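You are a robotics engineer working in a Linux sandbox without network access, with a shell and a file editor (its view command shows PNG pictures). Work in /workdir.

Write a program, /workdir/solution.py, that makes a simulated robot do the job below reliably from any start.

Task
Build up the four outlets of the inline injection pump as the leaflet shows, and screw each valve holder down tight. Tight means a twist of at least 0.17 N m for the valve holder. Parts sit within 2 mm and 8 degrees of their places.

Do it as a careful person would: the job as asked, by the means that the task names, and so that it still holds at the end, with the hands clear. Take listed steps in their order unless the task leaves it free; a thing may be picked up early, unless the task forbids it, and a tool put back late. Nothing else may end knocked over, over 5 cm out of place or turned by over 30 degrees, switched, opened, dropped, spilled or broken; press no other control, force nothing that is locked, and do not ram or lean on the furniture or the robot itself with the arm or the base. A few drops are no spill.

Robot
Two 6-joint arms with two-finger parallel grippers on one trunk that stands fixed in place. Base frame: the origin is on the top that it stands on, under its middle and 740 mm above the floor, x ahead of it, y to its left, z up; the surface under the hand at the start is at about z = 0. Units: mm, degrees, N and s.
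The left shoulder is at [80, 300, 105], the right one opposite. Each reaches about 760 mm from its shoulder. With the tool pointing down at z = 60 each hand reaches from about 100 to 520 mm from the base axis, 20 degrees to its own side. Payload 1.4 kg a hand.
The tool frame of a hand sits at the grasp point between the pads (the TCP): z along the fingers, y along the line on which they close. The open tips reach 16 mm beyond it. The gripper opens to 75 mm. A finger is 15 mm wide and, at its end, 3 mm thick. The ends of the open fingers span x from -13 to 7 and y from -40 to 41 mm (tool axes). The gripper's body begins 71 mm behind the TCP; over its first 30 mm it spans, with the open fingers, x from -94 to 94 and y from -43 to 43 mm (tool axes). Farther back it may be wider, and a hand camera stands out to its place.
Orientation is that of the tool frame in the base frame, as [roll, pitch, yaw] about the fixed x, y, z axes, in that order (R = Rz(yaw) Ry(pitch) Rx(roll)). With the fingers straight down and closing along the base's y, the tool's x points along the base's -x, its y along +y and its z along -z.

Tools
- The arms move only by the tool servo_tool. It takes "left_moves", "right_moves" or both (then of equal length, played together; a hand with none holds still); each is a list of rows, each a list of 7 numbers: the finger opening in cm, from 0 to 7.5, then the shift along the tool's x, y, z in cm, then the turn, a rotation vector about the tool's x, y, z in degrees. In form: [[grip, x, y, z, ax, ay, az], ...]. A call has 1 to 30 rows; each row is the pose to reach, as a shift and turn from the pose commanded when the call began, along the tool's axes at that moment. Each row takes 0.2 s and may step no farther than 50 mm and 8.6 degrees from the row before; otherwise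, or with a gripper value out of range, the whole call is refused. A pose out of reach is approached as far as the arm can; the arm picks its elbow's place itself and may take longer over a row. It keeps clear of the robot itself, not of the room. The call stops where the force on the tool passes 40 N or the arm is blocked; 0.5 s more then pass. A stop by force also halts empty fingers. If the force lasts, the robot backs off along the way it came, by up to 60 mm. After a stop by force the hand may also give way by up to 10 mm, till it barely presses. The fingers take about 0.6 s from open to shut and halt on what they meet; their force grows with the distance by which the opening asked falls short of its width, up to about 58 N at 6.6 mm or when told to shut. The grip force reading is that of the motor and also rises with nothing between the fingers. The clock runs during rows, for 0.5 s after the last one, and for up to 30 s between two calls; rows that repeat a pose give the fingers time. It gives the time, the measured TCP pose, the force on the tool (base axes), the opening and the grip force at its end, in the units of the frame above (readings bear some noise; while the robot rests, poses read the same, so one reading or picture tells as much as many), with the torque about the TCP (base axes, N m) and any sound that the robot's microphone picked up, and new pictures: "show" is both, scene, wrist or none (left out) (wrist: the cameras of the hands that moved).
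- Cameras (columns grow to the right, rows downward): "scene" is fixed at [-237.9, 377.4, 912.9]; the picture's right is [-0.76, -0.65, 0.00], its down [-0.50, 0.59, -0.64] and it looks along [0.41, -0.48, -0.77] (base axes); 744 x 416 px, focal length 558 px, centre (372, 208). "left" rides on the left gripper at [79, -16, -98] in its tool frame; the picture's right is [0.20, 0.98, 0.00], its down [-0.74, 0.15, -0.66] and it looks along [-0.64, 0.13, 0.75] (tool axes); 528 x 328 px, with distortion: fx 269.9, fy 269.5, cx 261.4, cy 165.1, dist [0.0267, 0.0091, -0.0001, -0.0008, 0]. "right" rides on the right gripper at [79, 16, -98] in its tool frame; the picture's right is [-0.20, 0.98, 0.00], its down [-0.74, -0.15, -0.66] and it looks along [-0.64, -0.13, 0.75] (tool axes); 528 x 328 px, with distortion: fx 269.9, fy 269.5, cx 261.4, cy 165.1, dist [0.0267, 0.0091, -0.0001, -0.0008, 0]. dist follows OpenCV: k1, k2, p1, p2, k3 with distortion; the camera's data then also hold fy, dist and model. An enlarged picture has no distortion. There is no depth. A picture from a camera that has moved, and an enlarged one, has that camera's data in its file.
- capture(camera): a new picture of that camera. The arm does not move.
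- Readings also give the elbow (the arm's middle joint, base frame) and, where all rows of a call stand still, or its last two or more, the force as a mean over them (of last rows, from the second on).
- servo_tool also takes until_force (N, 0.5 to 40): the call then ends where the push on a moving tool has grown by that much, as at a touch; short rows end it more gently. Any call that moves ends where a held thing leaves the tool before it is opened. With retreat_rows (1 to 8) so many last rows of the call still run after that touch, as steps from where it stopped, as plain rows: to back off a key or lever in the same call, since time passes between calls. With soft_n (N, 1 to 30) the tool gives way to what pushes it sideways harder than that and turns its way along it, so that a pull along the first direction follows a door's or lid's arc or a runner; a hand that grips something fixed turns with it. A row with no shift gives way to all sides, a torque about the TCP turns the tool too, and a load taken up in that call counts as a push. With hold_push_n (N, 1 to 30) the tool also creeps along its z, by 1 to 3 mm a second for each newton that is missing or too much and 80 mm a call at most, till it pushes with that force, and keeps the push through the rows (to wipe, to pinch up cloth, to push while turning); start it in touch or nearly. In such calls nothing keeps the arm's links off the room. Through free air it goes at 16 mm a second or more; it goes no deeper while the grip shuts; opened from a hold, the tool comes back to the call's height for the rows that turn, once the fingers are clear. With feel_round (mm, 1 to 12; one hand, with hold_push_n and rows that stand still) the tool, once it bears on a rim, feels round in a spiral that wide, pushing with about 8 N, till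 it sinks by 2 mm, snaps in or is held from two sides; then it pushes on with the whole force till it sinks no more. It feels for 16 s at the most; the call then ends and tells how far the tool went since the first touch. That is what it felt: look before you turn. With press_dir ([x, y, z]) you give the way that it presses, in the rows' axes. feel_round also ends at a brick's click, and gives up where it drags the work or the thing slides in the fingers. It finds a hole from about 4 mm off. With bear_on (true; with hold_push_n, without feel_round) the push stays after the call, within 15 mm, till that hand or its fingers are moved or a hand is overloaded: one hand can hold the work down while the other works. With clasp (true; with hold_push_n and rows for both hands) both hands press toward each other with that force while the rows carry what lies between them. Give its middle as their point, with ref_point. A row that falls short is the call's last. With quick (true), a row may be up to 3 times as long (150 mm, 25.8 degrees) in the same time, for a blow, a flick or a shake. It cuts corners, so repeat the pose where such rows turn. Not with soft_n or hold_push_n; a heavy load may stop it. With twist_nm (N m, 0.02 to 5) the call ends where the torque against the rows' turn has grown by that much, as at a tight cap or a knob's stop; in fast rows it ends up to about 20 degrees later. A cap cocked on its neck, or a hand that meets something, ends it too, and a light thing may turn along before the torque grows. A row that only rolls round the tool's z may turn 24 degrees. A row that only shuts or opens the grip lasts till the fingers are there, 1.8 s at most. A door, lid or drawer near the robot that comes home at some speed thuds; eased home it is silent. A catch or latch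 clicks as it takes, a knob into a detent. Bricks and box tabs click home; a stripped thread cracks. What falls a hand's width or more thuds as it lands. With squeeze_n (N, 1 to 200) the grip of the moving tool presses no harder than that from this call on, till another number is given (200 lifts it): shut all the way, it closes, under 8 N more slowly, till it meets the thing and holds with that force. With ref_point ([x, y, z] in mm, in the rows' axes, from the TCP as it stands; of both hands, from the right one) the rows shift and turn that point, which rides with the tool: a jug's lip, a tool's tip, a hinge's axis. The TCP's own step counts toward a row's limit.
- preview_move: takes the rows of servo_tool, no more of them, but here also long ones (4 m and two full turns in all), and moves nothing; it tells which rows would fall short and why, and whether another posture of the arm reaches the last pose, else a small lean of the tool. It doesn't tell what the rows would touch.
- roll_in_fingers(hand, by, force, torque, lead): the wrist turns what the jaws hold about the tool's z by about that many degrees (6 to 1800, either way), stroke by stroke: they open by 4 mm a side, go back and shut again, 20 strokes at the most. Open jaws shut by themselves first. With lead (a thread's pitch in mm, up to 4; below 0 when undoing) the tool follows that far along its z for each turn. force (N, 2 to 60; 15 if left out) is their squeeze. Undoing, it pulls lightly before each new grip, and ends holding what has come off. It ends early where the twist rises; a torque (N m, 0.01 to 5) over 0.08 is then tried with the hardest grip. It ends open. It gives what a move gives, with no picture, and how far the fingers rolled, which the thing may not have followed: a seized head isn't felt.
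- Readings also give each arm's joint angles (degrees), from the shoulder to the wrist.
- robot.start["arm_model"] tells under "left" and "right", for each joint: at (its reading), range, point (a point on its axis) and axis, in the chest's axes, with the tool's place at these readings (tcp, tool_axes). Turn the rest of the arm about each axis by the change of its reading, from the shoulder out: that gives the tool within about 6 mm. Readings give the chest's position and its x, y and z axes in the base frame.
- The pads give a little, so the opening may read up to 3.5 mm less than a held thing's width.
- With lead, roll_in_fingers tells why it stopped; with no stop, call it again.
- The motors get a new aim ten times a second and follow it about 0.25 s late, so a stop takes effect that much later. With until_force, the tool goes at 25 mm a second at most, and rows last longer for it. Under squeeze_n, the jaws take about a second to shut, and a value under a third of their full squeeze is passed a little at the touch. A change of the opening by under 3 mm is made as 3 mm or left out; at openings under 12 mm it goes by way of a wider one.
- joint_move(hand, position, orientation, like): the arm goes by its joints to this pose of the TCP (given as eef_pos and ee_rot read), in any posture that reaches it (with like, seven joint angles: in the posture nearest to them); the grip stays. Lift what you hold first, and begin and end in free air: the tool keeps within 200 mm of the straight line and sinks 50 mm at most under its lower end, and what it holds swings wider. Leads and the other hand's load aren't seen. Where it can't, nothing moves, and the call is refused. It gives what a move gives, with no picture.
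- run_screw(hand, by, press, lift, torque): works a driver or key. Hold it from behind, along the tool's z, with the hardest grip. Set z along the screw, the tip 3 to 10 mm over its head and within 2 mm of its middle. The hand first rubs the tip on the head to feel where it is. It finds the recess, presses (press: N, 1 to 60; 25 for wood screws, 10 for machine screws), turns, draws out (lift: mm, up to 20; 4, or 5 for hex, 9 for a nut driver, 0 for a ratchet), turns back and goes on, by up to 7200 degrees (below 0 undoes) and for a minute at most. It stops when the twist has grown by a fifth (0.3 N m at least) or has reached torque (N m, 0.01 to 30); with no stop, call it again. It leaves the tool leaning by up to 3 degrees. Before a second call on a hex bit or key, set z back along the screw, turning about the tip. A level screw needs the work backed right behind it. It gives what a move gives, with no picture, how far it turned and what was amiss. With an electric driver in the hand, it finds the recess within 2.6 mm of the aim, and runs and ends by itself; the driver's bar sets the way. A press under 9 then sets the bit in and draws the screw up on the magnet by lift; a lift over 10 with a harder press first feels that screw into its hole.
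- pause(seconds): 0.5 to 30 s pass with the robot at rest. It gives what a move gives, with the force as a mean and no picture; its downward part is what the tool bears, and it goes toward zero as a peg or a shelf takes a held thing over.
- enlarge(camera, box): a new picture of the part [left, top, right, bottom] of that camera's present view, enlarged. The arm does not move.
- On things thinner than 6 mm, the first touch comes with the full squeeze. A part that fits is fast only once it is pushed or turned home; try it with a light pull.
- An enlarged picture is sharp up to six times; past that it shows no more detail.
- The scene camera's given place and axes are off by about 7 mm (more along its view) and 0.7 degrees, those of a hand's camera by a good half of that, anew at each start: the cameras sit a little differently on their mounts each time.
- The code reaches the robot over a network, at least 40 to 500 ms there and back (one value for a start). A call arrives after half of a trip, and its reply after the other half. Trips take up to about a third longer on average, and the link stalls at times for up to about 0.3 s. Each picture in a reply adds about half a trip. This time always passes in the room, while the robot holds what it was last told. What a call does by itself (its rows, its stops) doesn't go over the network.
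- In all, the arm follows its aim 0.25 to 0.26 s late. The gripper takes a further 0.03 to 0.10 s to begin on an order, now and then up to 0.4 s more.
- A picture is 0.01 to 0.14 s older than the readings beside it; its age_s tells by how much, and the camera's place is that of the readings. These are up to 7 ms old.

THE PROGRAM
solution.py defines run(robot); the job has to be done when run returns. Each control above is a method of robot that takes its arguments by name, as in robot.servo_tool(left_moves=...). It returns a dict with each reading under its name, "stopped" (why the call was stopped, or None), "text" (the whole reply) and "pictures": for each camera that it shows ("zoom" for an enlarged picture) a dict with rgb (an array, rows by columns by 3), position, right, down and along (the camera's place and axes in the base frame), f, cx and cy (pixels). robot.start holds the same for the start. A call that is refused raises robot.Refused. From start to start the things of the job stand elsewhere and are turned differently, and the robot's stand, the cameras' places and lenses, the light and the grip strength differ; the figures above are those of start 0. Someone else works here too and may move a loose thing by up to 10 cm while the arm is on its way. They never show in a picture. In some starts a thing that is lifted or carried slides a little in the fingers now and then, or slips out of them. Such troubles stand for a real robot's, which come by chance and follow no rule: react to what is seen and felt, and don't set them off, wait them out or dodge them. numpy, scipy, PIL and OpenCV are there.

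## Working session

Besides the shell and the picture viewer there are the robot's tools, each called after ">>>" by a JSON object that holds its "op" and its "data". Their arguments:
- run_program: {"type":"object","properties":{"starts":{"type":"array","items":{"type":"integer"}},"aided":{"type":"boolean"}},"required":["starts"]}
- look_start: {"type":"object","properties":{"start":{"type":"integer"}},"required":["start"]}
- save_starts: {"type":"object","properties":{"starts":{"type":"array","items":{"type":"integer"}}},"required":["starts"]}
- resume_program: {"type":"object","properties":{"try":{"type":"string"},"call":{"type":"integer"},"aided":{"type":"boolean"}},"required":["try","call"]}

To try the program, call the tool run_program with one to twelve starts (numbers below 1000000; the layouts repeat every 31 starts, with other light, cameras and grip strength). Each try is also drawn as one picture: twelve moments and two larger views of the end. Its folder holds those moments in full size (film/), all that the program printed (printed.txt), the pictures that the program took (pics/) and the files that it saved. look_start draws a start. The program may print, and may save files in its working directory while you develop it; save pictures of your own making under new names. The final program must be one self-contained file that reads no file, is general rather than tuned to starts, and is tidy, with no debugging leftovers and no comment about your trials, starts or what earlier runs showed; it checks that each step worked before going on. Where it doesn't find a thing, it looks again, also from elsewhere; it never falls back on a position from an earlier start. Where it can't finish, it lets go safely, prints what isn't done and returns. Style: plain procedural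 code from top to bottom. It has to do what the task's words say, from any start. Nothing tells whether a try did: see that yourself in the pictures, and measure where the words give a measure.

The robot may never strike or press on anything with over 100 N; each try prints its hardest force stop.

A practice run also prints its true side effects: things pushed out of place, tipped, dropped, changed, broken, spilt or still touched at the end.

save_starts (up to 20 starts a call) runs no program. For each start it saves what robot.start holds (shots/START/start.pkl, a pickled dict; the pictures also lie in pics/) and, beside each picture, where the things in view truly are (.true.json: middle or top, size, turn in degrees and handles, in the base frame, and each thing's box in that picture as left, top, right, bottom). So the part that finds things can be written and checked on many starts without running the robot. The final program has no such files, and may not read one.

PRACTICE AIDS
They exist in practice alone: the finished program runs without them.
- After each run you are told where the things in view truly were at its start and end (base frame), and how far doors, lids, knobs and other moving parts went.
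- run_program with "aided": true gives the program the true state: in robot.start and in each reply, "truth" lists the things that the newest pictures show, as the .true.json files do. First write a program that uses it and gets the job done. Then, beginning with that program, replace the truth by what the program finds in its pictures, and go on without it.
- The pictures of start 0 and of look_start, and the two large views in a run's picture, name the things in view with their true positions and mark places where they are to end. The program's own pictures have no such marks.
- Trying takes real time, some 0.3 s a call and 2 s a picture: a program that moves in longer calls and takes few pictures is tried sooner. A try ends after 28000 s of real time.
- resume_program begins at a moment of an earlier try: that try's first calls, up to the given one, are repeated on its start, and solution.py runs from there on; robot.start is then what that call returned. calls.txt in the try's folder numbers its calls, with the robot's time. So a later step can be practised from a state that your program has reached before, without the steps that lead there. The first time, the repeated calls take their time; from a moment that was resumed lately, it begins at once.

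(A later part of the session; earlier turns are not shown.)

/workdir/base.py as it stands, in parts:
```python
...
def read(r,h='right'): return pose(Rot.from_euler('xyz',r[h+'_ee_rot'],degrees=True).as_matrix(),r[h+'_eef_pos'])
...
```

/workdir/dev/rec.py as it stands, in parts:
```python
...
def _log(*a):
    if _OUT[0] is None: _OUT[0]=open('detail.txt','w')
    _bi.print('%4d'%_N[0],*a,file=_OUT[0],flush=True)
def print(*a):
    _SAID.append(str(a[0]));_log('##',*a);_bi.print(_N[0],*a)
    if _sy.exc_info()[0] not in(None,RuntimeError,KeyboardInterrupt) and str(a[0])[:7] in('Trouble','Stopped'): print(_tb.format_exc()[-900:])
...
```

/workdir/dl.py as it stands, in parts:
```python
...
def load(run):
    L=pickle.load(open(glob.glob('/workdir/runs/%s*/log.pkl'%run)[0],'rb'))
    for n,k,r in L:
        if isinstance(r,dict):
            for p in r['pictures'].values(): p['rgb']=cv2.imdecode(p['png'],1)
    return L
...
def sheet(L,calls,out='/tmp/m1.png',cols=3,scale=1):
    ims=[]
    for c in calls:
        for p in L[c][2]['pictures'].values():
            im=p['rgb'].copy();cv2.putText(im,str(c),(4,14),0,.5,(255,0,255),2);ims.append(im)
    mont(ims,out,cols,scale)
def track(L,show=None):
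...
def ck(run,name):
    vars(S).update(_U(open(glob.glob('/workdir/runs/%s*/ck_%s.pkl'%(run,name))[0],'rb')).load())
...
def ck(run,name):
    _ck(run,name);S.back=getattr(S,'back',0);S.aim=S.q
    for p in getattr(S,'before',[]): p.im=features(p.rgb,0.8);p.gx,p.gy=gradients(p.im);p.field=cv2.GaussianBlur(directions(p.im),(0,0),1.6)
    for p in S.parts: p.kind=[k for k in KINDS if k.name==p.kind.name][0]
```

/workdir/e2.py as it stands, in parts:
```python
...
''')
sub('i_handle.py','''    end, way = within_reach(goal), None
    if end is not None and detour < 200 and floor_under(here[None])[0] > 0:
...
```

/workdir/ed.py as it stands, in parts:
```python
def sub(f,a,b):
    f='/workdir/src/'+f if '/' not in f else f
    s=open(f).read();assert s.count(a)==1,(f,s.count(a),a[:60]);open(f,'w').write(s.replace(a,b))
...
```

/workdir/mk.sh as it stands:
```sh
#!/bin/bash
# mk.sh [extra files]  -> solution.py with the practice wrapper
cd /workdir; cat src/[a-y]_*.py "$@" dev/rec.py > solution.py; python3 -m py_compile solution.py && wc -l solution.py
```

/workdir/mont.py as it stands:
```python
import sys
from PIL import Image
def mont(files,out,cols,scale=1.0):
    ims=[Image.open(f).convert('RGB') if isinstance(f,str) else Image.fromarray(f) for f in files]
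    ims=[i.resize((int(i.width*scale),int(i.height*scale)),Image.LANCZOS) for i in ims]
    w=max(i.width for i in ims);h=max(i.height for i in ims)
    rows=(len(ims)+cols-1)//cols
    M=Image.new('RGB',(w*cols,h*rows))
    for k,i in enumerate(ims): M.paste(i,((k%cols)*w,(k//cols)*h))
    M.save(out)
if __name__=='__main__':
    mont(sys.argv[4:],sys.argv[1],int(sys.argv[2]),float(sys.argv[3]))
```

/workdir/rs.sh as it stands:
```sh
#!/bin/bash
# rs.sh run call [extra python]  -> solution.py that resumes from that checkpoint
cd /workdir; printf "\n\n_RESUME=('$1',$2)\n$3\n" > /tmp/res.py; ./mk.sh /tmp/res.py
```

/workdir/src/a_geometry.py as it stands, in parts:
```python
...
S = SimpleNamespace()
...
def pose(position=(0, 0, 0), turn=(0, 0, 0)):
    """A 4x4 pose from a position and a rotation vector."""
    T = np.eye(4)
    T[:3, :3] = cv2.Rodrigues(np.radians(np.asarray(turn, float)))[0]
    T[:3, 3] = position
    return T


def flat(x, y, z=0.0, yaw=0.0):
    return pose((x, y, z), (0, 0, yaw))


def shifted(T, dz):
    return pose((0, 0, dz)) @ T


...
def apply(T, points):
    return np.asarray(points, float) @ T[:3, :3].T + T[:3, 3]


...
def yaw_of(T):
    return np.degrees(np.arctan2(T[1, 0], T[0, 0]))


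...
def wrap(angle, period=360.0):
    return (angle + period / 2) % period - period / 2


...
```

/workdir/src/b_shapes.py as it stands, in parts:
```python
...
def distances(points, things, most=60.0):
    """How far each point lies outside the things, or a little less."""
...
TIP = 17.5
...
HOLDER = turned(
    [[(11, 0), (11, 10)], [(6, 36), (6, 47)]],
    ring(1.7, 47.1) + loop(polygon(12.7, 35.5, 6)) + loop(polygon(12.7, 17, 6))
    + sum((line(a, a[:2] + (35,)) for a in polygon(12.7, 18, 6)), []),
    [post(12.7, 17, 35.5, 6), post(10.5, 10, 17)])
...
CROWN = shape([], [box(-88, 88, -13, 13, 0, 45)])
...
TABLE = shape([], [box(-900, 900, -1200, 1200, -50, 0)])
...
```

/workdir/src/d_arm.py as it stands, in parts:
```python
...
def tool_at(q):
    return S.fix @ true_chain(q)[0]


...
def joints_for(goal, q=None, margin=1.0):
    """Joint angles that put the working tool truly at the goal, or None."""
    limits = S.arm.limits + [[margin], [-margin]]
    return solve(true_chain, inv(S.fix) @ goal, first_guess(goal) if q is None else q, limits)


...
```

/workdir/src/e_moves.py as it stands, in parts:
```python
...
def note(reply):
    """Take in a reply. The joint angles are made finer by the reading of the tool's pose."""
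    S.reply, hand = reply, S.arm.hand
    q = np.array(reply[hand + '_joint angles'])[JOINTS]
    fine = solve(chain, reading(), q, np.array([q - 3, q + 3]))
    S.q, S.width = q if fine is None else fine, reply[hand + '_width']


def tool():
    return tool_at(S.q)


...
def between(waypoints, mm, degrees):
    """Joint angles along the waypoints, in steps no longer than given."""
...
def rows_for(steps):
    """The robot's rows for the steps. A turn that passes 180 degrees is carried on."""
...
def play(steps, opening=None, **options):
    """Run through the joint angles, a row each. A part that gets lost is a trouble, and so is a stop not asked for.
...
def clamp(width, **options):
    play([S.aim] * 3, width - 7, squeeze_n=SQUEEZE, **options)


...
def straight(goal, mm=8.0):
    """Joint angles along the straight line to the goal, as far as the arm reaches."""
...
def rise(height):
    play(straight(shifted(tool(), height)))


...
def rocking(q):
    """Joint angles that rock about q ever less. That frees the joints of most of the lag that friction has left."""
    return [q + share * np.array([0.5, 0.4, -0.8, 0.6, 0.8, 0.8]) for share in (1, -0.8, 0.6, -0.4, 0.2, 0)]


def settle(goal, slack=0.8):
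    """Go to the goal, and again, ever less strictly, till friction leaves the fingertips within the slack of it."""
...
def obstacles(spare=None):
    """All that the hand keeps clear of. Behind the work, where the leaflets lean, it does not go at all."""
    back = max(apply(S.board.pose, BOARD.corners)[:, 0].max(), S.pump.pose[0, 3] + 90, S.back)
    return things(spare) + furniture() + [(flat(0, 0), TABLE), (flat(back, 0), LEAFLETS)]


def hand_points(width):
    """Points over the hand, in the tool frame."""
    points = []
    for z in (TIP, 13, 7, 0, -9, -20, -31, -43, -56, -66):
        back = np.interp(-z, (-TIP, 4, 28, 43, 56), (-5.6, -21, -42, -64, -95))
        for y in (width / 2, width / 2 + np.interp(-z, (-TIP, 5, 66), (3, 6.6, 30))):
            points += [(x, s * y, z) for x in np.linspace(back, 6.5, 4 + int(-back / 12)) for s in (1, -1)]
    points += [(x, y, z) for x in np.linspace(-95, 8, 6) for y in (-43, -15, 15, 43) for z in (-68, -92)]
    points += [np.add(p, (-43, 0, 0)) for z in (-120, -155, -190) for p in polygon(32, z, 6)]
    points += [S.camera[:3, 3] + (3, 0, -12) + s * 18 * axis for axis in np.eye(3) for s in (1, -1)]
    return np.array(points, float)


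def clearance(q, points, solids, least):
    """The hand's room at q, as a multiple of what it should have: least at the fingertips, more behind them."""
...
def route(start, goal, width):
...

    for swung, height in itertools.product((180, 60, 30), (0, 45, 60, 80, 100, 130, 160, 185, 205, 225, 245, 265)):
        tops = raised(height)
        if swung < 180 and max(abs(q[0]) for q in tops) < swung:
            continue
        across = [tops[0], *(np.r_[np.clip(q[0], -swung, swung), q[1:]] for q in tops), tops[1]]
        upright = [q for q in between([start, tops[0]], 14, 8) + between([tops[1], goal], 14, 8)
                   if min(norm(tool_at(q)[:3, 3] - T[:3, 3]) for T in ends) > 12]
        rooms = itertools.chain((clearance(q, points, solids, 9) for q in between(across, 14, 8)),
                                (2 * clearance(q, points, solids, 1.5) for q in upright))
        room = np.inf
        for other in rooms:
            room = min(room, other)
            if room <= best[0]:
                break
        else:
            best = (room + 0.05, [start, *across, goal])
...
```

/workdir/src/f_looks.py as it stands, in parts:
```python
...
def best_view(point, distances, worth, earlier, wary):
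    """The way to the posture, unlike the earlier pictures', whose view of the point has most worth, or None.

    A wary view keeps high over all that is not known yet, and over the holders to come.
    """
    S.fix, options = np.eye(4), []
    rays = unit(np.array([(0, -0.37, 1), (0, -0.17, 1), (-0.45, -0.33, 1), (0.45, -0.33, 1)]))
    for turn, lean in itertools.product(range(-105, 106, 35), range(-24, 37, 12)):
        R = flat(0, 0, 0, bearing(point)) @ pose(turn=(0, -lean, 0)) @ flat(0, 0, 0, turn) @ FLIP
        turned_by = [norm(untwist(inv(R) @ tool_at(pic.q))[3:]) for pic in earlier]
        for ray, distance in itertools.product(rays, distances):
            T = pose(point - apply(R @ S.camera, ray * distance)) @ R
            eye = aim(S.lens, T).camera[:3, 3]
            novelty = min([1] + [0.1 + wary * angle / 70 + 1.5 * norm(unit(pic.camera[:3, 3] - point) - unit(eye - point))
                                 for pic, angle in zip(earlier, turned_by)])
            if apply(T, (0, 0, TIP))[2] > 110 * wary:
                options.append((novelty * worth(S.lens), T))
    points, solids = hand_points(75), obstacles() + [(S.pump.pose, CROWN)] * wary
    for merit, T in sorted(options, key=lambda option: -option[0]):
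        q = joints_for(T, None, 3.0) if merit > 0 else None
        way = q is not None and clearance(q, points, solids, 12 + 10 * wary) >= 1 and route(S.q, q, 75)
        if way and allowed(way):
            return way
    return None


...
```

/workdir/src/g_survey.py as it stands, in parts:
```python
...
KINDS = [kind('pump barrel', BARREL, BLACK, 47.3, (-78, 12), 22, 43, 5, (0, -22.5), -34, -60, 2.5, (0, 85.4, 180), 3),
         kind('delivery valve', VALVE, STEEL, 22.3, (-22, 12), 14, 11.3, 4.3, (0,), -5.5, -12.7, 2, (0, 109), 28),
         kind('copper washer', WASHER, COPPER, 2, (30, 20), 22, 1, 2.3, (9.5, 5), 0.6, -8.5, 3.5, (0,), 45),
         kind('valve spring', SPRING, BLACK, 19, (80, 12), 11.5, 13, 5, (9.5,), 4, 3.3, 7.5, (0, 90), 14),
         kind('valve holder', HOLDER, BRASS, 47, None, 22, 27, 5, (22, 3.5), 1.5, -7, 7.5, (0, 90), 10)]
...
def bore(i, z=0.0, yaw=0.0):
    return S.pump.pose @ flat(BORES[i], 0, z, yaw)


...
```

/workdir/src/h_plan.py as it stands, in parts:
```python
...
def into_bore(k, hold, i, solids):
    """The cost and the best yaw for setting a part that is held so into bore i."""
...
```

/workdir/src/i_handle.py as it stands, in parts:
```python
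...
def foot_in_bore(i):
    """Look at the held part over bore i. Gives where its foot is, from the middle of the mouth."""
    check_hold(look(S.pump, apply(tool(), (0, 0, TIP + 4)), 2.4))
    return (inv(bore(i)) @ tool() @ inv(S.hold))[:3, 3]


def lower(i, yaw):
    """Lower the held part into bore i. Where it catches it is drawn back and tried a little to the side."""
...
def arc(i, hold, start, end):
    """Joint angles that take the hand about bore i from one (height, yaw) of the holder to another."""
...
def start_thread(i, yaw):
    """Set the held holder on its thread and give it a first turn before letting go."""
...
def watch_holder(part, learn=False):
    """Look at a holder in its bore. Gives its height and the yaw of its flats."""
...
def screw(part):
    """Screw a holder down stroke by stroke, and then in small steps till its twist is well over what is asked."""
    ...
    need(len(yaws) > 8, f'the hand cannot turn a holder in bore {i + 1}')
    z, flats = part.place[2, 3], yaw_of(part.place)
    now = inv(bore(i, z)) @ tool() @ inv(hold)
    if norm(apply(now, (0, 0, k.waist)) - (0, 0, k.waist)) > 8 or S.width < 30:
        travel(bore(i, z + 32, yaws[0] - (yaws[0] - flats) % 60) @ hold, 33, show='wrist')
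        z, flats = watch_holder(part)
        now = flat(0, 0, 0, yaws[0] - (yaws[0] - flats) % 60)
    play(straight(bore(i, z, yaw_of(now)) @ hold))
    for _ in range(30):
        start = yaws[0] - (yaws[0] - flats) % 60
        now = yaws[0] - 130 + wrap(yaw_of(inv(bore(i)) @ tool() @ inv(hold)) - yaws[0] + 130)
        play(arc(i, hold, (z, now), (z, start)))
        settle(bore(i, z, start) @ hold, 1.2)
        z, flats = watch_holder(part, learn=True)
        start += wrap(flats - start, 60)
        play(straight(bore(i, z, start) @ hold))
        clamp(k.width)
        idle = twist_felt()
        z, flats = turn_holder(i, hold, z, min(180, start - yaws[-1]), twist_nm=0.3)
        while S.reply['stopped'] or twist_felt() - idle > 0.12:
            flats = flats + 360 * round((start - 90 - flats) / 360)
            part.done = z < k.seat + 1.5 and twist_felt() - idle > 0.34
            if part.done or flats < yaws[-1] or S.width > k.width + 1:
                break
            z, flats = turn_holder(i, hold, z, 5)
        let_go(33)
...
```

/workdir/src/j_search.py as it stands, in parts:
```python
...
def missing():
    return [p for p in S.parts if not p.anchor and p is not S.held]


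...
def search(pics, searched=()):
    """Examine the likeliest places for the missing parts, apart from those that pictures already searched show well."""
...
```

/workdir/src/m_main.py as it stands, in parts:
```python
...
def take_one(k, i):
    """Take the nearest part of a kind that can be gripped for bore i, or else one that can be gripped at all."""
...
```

```bash
cd /workdir && awk '$1<=72' runs/030_start11/detail.txt | grep -v locate | cut -c1-190; grep -n "holder" runs/030_start11/detail.txt | grep -E "examined|identify" | cut -c1-160; cat runs/030_start11/printed.txt | tail -30; ls runs/030_start11 | head -40; ls shots/11/pics
```

```text
  41 ck
  41   examine [ 140. -220.    8.]
  48     identify valve holder (137.5 -220.2 -0.5 lean 0 head -2) 0.76 cpu 2.2
  48 examined [ 140. -220.    8.] ('valve holder', '(137.5 -220.2 -0.5 lean 0 head -2)', None)
  48 ck
  48   examine [ 145. -330.   26.]
  55     identify valve holder (142.6 -326.3 -0.1 lean 1 head 35) 0.7 cpu 2.3
  55 examined [ 145. -330.   26.] ('valve holder', '(142.6 -326.3 -0.1 lean 1 head 35)', None)
  55 ck
  55   examine [ 120. -170.   26.]
  62     identify valve holder (118.9 -153.0 12.5 lean 90 head -82) 0.42 cpu 2.3
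  62 examined [ 120. -170.   26.] ('valve holder', '(118.9 -153.0 12.5 lean 90 head -82)', None)
  62 ck
  62   examine [105. -90.  26.]
  70     identify valve holder (101.4 -92.9 0.6 lean 0 head 32) 0.73 cpu 2.1
  70 examined [105. -90.  26.] ('valve holder', '(101.4 -92.9 0.6 lean 0 head 32)', None)
  70   searched 15 cpu 17.3 missing []
  70 survey [ 2.1 -0.5  0.1 -0.7  0.9 -2.1 -0.   0.1  0.   0.3  0.6 -0.  -0.8 -0.   0.1  0.1 -0.1 -0.  -1.3 -0.4 -0.3] (224.1 -185.4 125.9 lean 0 head -88) (288.2 87.5 -0.1 lean 0 head -97) 
  70 ck
  70 PLAN pump barrel bore 3 (230.0 172.7 11.9 lean 0 head -97) ('tilt', 16, 'yaw', 170, 22) cpu 5.8
13:  48     identify valve holder (137.5 -220.2 -0.5 lean 0 head -2) 0.76 cpu 2.2
14:  48 examined [ 140. -220.    8.] ('valve holder', '(137.5 -220.2 -0.5 lean 0 head -2)', None)
17:  55     identify valve holder (142.6 -326.3 -0.1 lean 1 head 35) 0.7 cpu 2.3
18:  55 examined [ 145. -330.   26.] ('valve holder', '(142.6 -326.3 -0.1 lean 1 head 35)', None)
21:  62     identify valve holder (118.9 -153.0 12.5 lean 90 head -82) 0.42 cpu 2.3
22:  62 examined [ 120. -170.   26.] ('valve holder', '(118.9 -153.0 12.5 lean 90 head -82)', None)
25:  70     identify valve holder (101.4 -92.9 0.6 lean 0 head 32) 0.73 cpu 2.1
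26:  70 examined [105. -90.  26.] ('valve holder', '(101.4 -92.9 0.6 lean 0 head 32)', None)
323: 868     identify valve holder (302.4 -348.1 0.4 lean 0 head 14) 0.74 cpu 2.0
324: 868 ## examined [ 305. -350.   24.] ('valve holder', '(302.4 -348.1 0.4 lean 0 head 14)', None)
409:1123     identify valve holder (104.8 -25.0 0.5 lean 0 head 30) 0.73 cpu 2.1
410:1123 ## examined [105. -25.  24.] ('valve holder', '(104.8 -25.0 0.5 lean 0 head 30)', None)
431:1167     identify valve holder (214.1 -160.2 125.7 lean 1 head 35) 0.44 cpu 5.1
432:1167 ## examined [ 221. -160.  148.] ('valve holder', '(214.1 -160.2 125.7 lean 1 head 35)', None)
448:1195     identify valve holder (105.4 -25.2 0.2 lean 0 head 30) 0.72 cpu 2.2
449:1195 ## examined [105. -25.  24.] ('valve holder', '(105.4 -25.2 0.2 lean 0 head 30)', None)
507:1356     identify valve holder (106.6 -4.7 12.3 lean 90 head -90) 0.53 cpu 2.2
508:1356 ## examined [105. -25.  13.] ('valve holder', '(106.6 -4.7 12.3 lean 90 head -90)', None)
519:1381     identify valve holder (301.5 -348.3 -0.0 lean 0 head 46) 0.72 cpu 2.0
520:1381 ## examined [ 305. -350.   24.] ('valve holder', '(301.5 -348.3 -0.0 lean 0 head 46)', None)
430 Trouble: the fingers did not close on a copper washer.
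853 set aside valve holder -36
868 examined [ 305. -350.   24.] ('valve holder', '(302.4 -348.1 0.4 lean 0 head 14)', None)
1096 Trouble: the arm has been stopped on its way.
1109 set aside valve holder -4
1123 examined [105. -25.  24.] ('valve holder', '(104.8 -25.0 0.5 lean 0 head 30)', None)
1158 Trouble: a valve holder is not in its bore.
1167 examined [ 221. -160.  148.] ('valve holder', '(214.1 -160.2 125.7 lean 1 head 35)', None)
1180 Trouble: a place is out of reach.
1181 set aside valve holder 3
1195 examined [105. -25.  24.] ('valve holder', '(105.4 -25.2 0.2 lean 0 head 30)', None)
1195 Trouble: a valve holder is hard to get into bore 2.
1343 set aside valve holder -85
1356 examined [105. -25.  13.] ('valve holder', '(106.6 -4.7 12.3 lean 90 head -90)', None)
1366 set aside valve holder -48
1381 examined [ 305. -350.   24.] ('valve holder', '(301.5 -348.3 -0.0 lean 0 head 46)', None)
1527 clock 2684.0 pics 643 real s 3043 cpu 248
calls.txt
ck_1090.pkl
ck_1096.pkl
ck_1098.pkl
ck_1123.pkl
ck_115.pkl
ck_1153.pkl
ck_1158.pkl
ck_1167.pkl
ck_118.pkl
ck_1180.pkl
ck_1181.pkl
ck_1195.pkl
ck_1196.pkl
ck_1231.pkl
ck_1333.pkl
ck_1356.pkl
ck_1381.pkl
ck_1422.pkl
ck_1525.pkl
ck_153.pkl
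ck_156.pkl
ck_194.pkl
ck_197.pkl
ck_230.pkl
ck_233.pkl
ck_263.pkl
ck_266.pkl
ck_289.pkl
ck_292.pkl
ck_316.pkl
ck_319.pkl
ck_354.pkl
ck_357.pkl
ck_385.pkl
ck_388.pkl
ck_414.pkl
ck_417.pkl
ck_430.pkl
ck_432.pkl
000_left.json
000_left.png
000_left.true.json
000_right.json
000_right.png
000_right.true.json
000_scene.json
000_scene.png
000_scene.true.json
```

```bash
cd /workdir && python3 - <<'E'
import json
for c in ('scene','right','left'):
    d=json.load(open('shots/11/pics/000_%s.true.json'%c))
    for t in (d if isinstance(d,list) else d.get('things',d)):
        if 'holder' in str(t): print(c,t)
E
cat > /tmp/a.py <<'E'
from dl import *
L=load('030_start11')
cs=[c for c in range(1,64) if L[c][2]['pictures']]
print(cs)
sheet(L,[c for c in cs if c>=10 and c<=41],'/tmp/m1.png',4,0.7)
sheet(L,[c for c in cs if c>=55 and c<=62],'/tmp/m2.png',2,1)
E
cat py.sh; ./py.sh /tmp/a.py
```

```text
#!/bin/bash
cd /workdir; PYTHONPATH=$PYTHONPATH:/workdir python3 "$@"
[1, 2, 3, 4, 8, 11, 14, 16, 19, 21, 24, 26, 28, 30, 32, 34, 37, 39, 41, 44, 45, 47, 48, 51, 52, 54, 55, 57, 58, 61, 62]
```

View /tmp/m1.png

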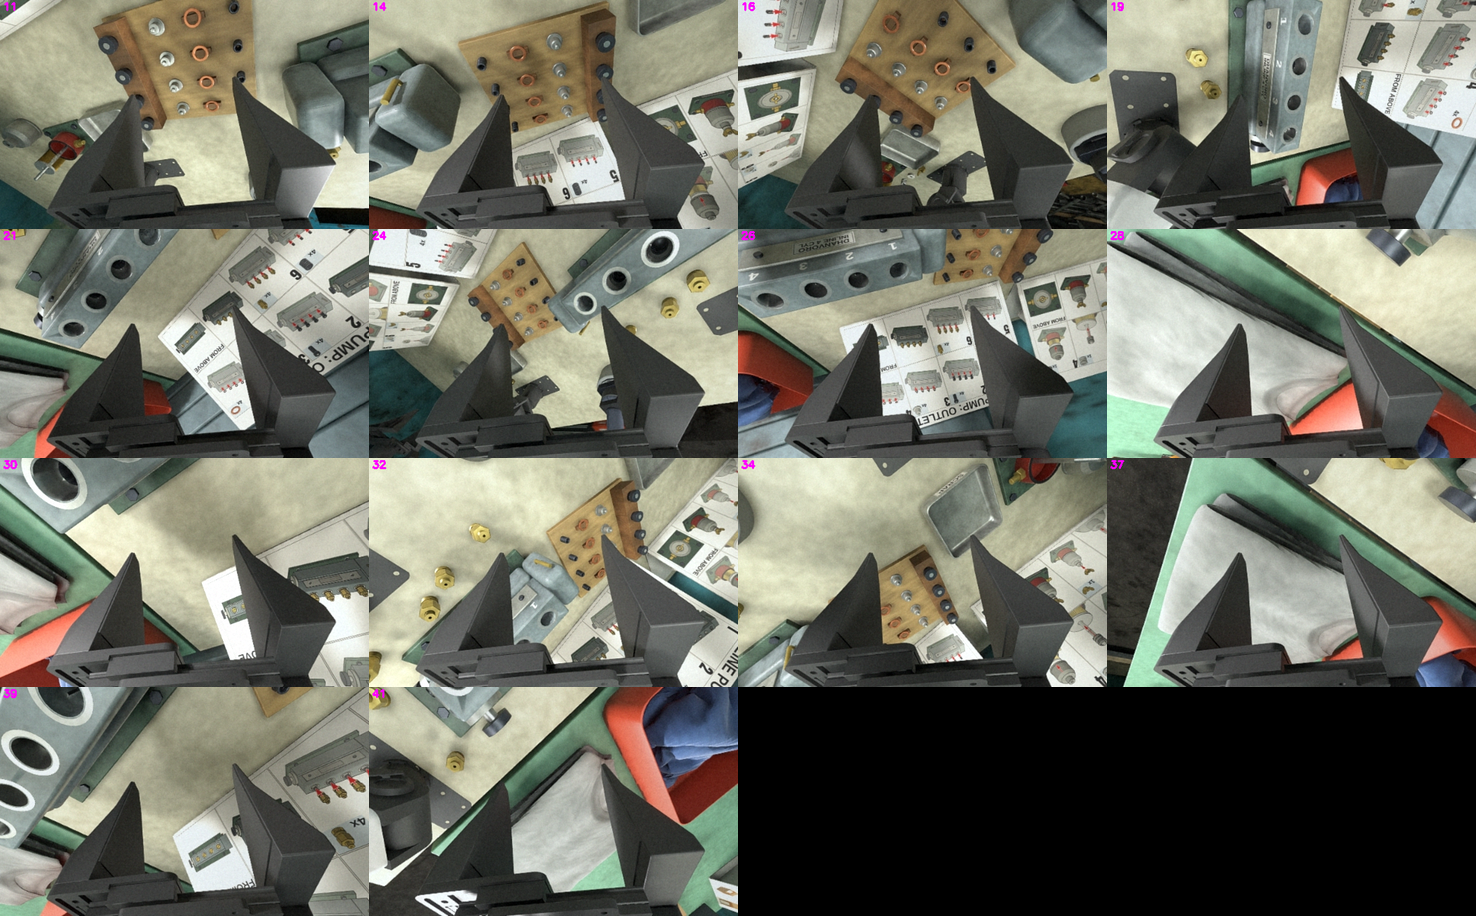

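View /tmp/m2.png

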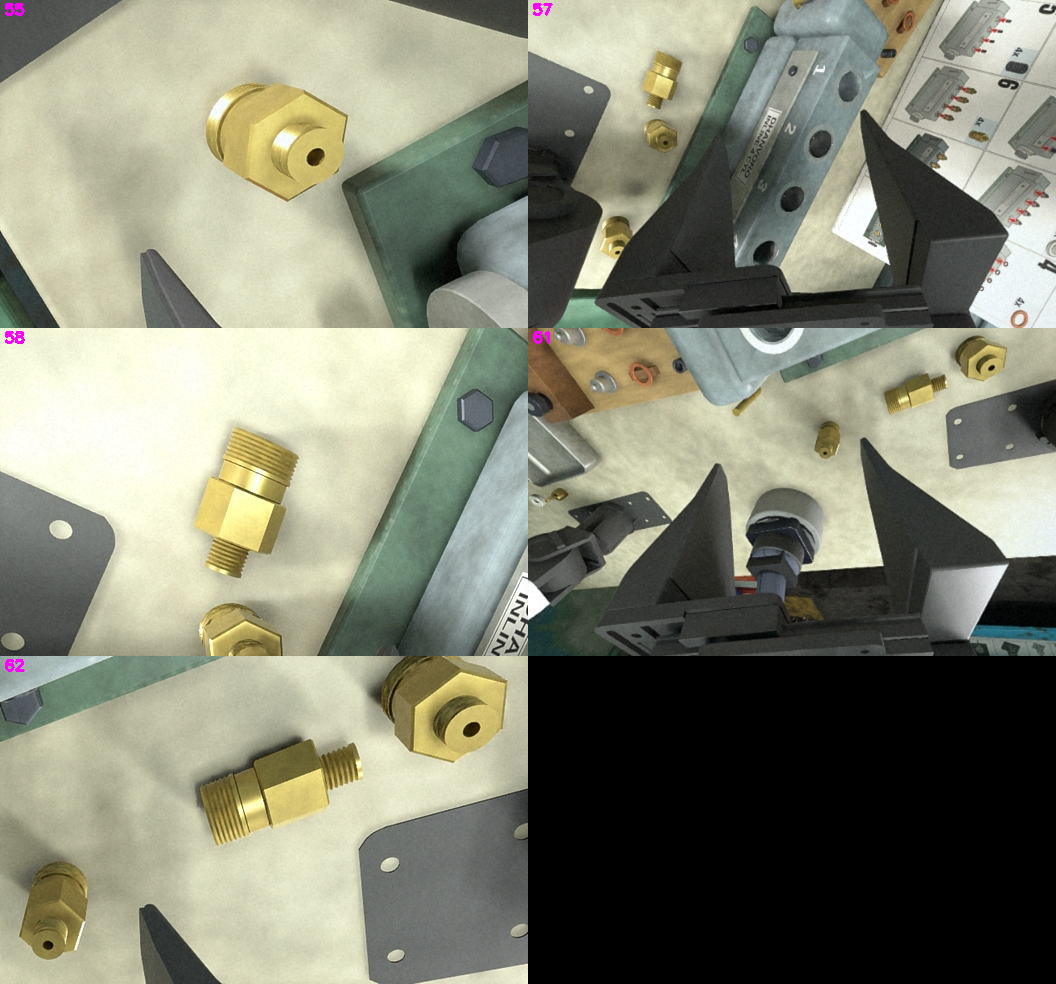

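```bash
cd /workdir && cat > /tmp/a.py <<'E'
from dl import *
L=load('030_start11')
tr=track(L)
ck('030_start11','70')
S.robot=SimpleNamespace(start=L[0][2])
pts=hand_points(75)
H=[(flat(118,-175,0),HOLDER)]
for i,q0,qs,q1 in tr:
    if 40<i<58:
        d=[distances(apply(tool_at(q),pts),H).min() for q in between([q0]+list(qs),5,3)]
        print(i,len(qs),np.round(min(d),1),np.round(d[-1],1),apply(tool_at(q1),(0,0,TIP)).round())
sheet(L,[44,47,51,54],'/tmp/m2.png',2,1)
E
./py.sh /tmp/a.py
```

```text
41 20 60.0 60.0 [ 229. -354.  203.]
43 30 60.0 60.0 [  85. -202.  145.]
44 16 -3.3 -3.1 [  78. -204.   44.]
47 20 -1.1 56.2 [  90. -126.  104.]
50 30 60.0 60.0 [ 177. -382.  159.]
51 5 60.0 60.0 [ 177. -382.  157.]
54 27 60.0 60.0 [ 124. -406.   76.]
57 25 60.0 60.0 [ 163. -166.  164.]
```

View /tmp/m2.png

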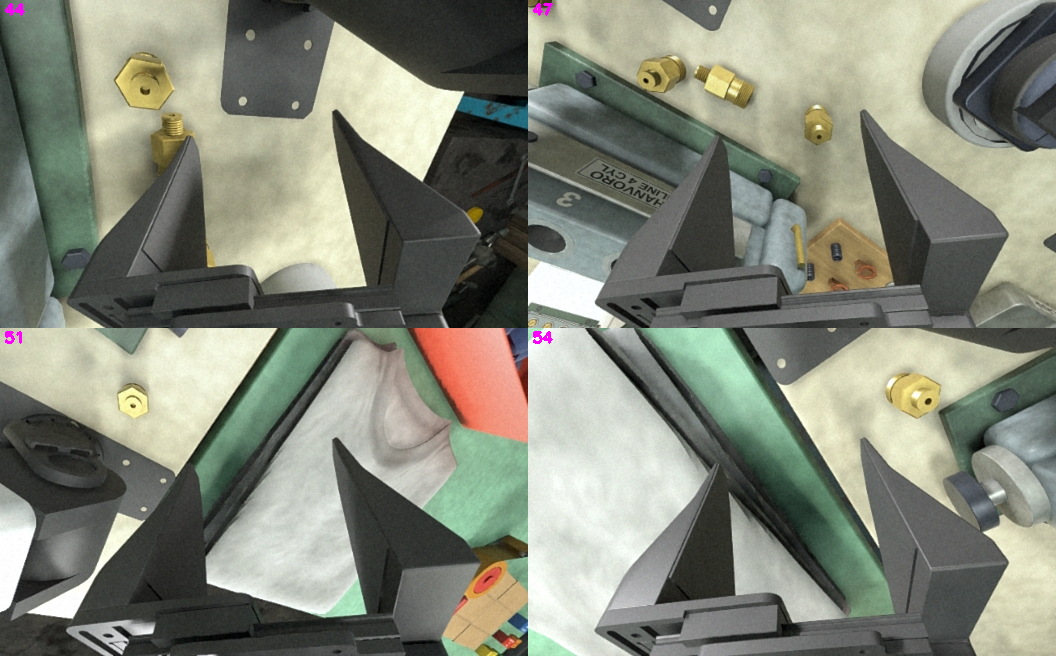

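```bash
cd /workdir && cp -r src old/src_031 && cat ed.py && cat > /tmp/e.py <<'E'
from ed import *
sub('e_moves','''def hand_points(width):''','''def unseen():
    """The space over the table in which the parts that are still missing may stand."""
    return [(flat(0, 0, 45), TABLE)] if missing() else []


def hand_points(width):''')
sub('e_moves','''clearance(q, points, solids, 9) for q in between(across''','''clearance(q, points, solids + unseen(), 9) for q in between(across''')
sub('f_looks','''points, solids = hand_points(75), obstacles() + [(S.pump.pose, CROWN)] * wary''','''points, solids = hand_points(75), obstacles() + unseen() + [(S.pump.pose, CROWN)] * wary''')
sub('i_handle','''    for _ in range(30):
        start = yaws[0] - (yaws[0] - flats) % 60
        now = yaws[0] - 130 + wrap(yaw_of(inv(bore(i)) @ tool() @ inv(hold)) - yaws[0] + 130)
        play(arc(i, hold, (z, now), (z, start)))
        settle(bore(i, z, start) @ hold, 1.2)
        z, flats = watch_holder(part, learn=True)
        start += wrap(flats - start, 60)
        play(straight(bore(i, z, start) @ hold))
        clamp(k.width)
''','''    for stroke in range(40):
        start = yaws[0] - (yaws[0] - flats) % 60
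        now = yaws[0] - 130 + wrap(yaw_of(inv(bore(i)) @ tool() @ inv(hold)) - yaws[0] + 130)
        back, wary = arc(i, hold, (z, now), (z, start)), stroke % 5 == 0 or stroke == 1
        play(back + rocking(back[-1]), show='wrist' if wary else 'none')
        if wary:
            z, flats = watch_holder(part, learn=True)
            start += wrap(flats - start, 60)
            settle(bore(i, z, start) @ hold, 1.5)
        clamp(k.width)
''')
E
./py.sh /tmp/e.py
cat > dev/x20.py <<'E'
def feel(width, push, rows=3):
    down = tool()[:3, :3].T @ (0, 0, -1)
    note(S.robot.servo_tool(**rows_for([S.aim] * rows), hold_push_n=push, feel_round=width, press_dir=down.tolist(), show='wrist'))
    S.aim = S.q
    _log('FEEL', S.reply['stopped'], S.reply['text'][:700].replace(chr(10), ' | '))

def own(aim_at, depth, radius):
    steps = straight(shifted(aim_at, depth) @ S.hold, 1.5)
    n = 24
    for j in range(n):
        r = radius * min((j + 1) / 12, 1, (n - 1 - j) / 4)
        a = np.radians(60 * j)
        steps.append(joints_for(shifted(aim_at @ pose((r * np.cos(a), r * np.sin(a), 0)), depth) @ S.hold, steps[-1], 0.0))
    play(steps, show='wrist')

def _resumed():
    k, i = KINDS[4], 3
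    take_one(k, i)
    cost, yaw = into_bore(k, S.hold, i, obstacles())
    gates = k.gates
    k.gates, k.release = (22,), 18
    lower(i, yaw)
    k.gates, k.release = gates, 1.5
    for method in ('feel3', 'own', 'feel2'):
        for x, y in [(0, 0), (1.5, 0), (0, 1.5), (-1.5, 0), (0, -1.5)]:
            aim_at = bore(i, 0, yaw) @ pose((x, y, 0))
            _log('TRY', method, x, y)
            for _ in range(2):
                settle(shifted(aim_at, 6) @ S.hold)
                if norm(foot_in_bore(i)[:2] - apply(inv(bore(i)), aim_at[:3, 3])[:2]) < 0.8: break
            t = S.reply['clock']
            if method == 'own': own(aim_at, 0.5, 3)
            else: feel(int(method[-1]), 6)
            _log('   took', S.reply['clock'] - t)
            foot_in_bore(i)
            rise(7)
    aim_at = bore(i, 0, yaw)
    for _ in range(4):
        settle(shifted(aim_at, 6) @ S.hold)
        foot_in_bore(i)
        feel(3, 6)
        if foot_in_bore(i)[2] < 0.8: break
    part = S.held
    start_thread(i, yaw)
    screw(part)
E
./rs.sh 030_start3 692 "$(cat dev/x20.py)"; sed -n '690,695p' runs/030_start3/calls.txt | cut -c1-150
```

```text
def sub(f,a,b):
    f='/workdir/src/'+f if '/' not in f else f
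    s=open(f).read();assert s.count(a)==1,(f,s.count(a),a[:60]);open(f,'w').write(s.replace(a,b))
def redo(f,name,new):
    "replace the top-level function name by new text ('' removes it)"
    import re
    f='/workdir/src/'+f if '/' not in f else f
    s=open(f).read();m=re.search(r'^(@[^\n]*\n)?def %s\(.*?(?=^\S|\Z)'%name,s,re.S|re.M);assert m,name
    open(f,'w').write(s[:m.start()]+(new.strip('\n')+'\n\n\n' if new else '')+s[m.end():])
2136 solution.py
690 1291.9 s servo_tool
691 1294.5 s servo_tool
692 1295.0 s enlarge
693 1299.2 s preview_move
694 1305.4 s servo_tool
695 1305.9 s enlarge
Traceback (most recent call last):
  File "/tmp/e.py", line 2, in <module>
    sub('e_moves','''def hand_points(width):''','''def unseen():
    ~~~^^^^^^^^^^^^^^^^^^^^^^^^^^^^^^^^^^^^^^^^^^^^^^^^^^^^^^^^^
        """The space over the table in which the parts that are still missing may stand."""
        ^^^^^^^^^^^^^^^^^^^^^^^^^^^^^^^^^^^^^^^^^^^^^^^^^^^^^^^^^^^^^^^^^^^^^^^^^^^^^^^^^^^
    ...<2 lines>...
    
    
    def hand_points(width):''')
    ^^^^^^^^^^^^^^^^^^^^^^^^^^^
  File "/workdir/ed.py", line 3, in sub
    s=open(f).read();assert s.count(a)==1,(f,s.count(a),a[:60]);open(f,'w').write(s.replace(a,b))
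      ~~~~^^^
FileNotFoundError: [Errno 2] No such file or directory: '/workdir/src/e_moves'
```

```bash
cd /workdir && cat > ed.py <<'E'
def _f(f): return f if '/' in f else '/workdir/src/'+f+('' if f.endswith('.py') else '.py')
def sub(f,a,b):
    f=_f(f)
    s=open(f).read();assert s.count(a)==1,(f,s.count(a),a[:60]);open(f,'w').write(s.replace(a,b))
def redo(f,name,new):
    "replace the top-level function name by new text ('' removes it)"
    import re
    f=_f(f)
    s=open(f).read();m=re.search(r'^(@[^\n]*\n)?def %s\(.*?(?=^\S|\Z)'%name,s,re.S|re.M);assert m,name
    open(f,'w').write(s[:m.start()]+(new.strip('\n')+'\n\n\n' if new else '')+s[m.end():])
E
./py.sh /tmp/e.py && ./rs.sh 030_start3 692 "$(cat dev/x20.py)"
```

```text
2142 solution.py
```

>>> {"op": "resume_program", "data": {"try": "030_start3", "call": 692}}

```text
start 3: the program ran to its end; ended at 1910 s after 259 calls; force stops 0; side effects: none; picture: runs/031_start3/film.png
truly, at the start (base frame, mm): delivery valve middle [197.0, -245.0, 23.0], turned -102.0 degrees; copper washer middle [186.0, -296.0, 21.0], turned -102.0 degrees; valve spring middle [176.0, -344.0, 22.0], turned -102.0 degrees; pump barrel middle [253.0, -199.0, 36.0], turned -102.0 degrees; delivery valve middle [241.0, -254.0, 23.0], turned -102.0 degrees; copper washer middle [230.0, -305.0, 21.0], turned -102.0 degrees; valve spring middle [220.0, -354.0, 22.0], turned -102.0 degrees; pump barrel middle [297.0, -209.0, 36.0], turned -102.0 degrees; delivery valve middle [285.0, -263.0, 23.0], turned -102.0 degrees; copper washer middle [274.0, -314.0, 21.0], turned -102.0 degrees; valve spring middle [264.0, -363.0, 22.0], turned -102.0 degrees; pump barrel middle [341.0, -218.0, 36.0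], turned -102.0 degrees; delivery valve middle [329.0, -273.0, 23.0], turned -102.0 degrees; copper washer middle [318.0, -324.0, 21.0], turned -102.0 degrees; valve holder middle [132.0, -449.0, 24.0], turned -91.0 degrees; valve holder middle [141.0, -576.0, 24.0], turned -73.0 degrees
truly, at the end (base frame, mm): delivery valve middle [275.0, -616.0, 124.0], turned -115.0 degrees; copper washer middle [275.0, -615.0, 118.0], turned 129.0 degrees; delivery valve middle [275.0, -565.0, 124.0], turned -122.0 degrees; copper washer middle [275.0, -565.0, 118.0], turned 171.0 degrees; valve spring middle [274.0, -565.0, 138.0], turned 140.0 degrees; delivery valve middle [274.0, -515.0, 124.0], turned -140.0 degrees; valve spring middle [274.0, -515.0, 138.0], turned -89.0 degrees; delivery valve middle [275.0, -465.0, 124.0], turned -167.0 degrees; valve spring middle [274.0, -466.0, 138.0], turned -100.0 degrees; valve holder middle [258.0, -575.0, 136.0], turned -158.0 degrees; valve holder middle [141.0, -576.0, 24.0], turned -73.0 degrees; valve holder middle [181.0, -488.0, 24.0], turned -94.0 degrees; valve holder middle [134.0, -496.0, 24.0], turned -125.0 degrees; filter lid middle [325.0, 190.0, 29.0], turned -90.0 degrees; yellow filter element middle [225.0, 190.0, 25.0], turned -90.0 degrees; element spring middle [180.0, 125.0, 8.0], turned -90.0 degrees
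951 Traceback (most recent call last):
  File "solution.py", line 2114, in run
    if '_resumed' in globals(): _resumed()
                                ~~~~~~~~^^
  File "solution.py", line 2043, in _resumed
    screw(part)
    ~~~~~^^^^^^
  File "solution.py", line 2079, in g
    try: r=f(*a,**k)
           ~^^^^^^^^
  File "solution.py", line 1637, in screw
    z, flats = watch_holder(part)
               ~~~~~~~~~~~~^^^^^^
  File "solution.py", line 2079, in g
    try: r=f(*a,**k)
           ~^^^^^^^^
  File "solution.py", line 1616, in watch_holder
    lose(part, 'is not in its bore')
    ~~~~^^^^^^^^^^^^^^^^^^^^^^^^^^^^
  File "solution.py", line 1387, in lose
    raise RuntimeError(f'a {part.kind.name} {how}')
RuntimeError: a valve holder is not in its bore

951 clock 1909.4 pics 117 real s 1595 cpu 18
```

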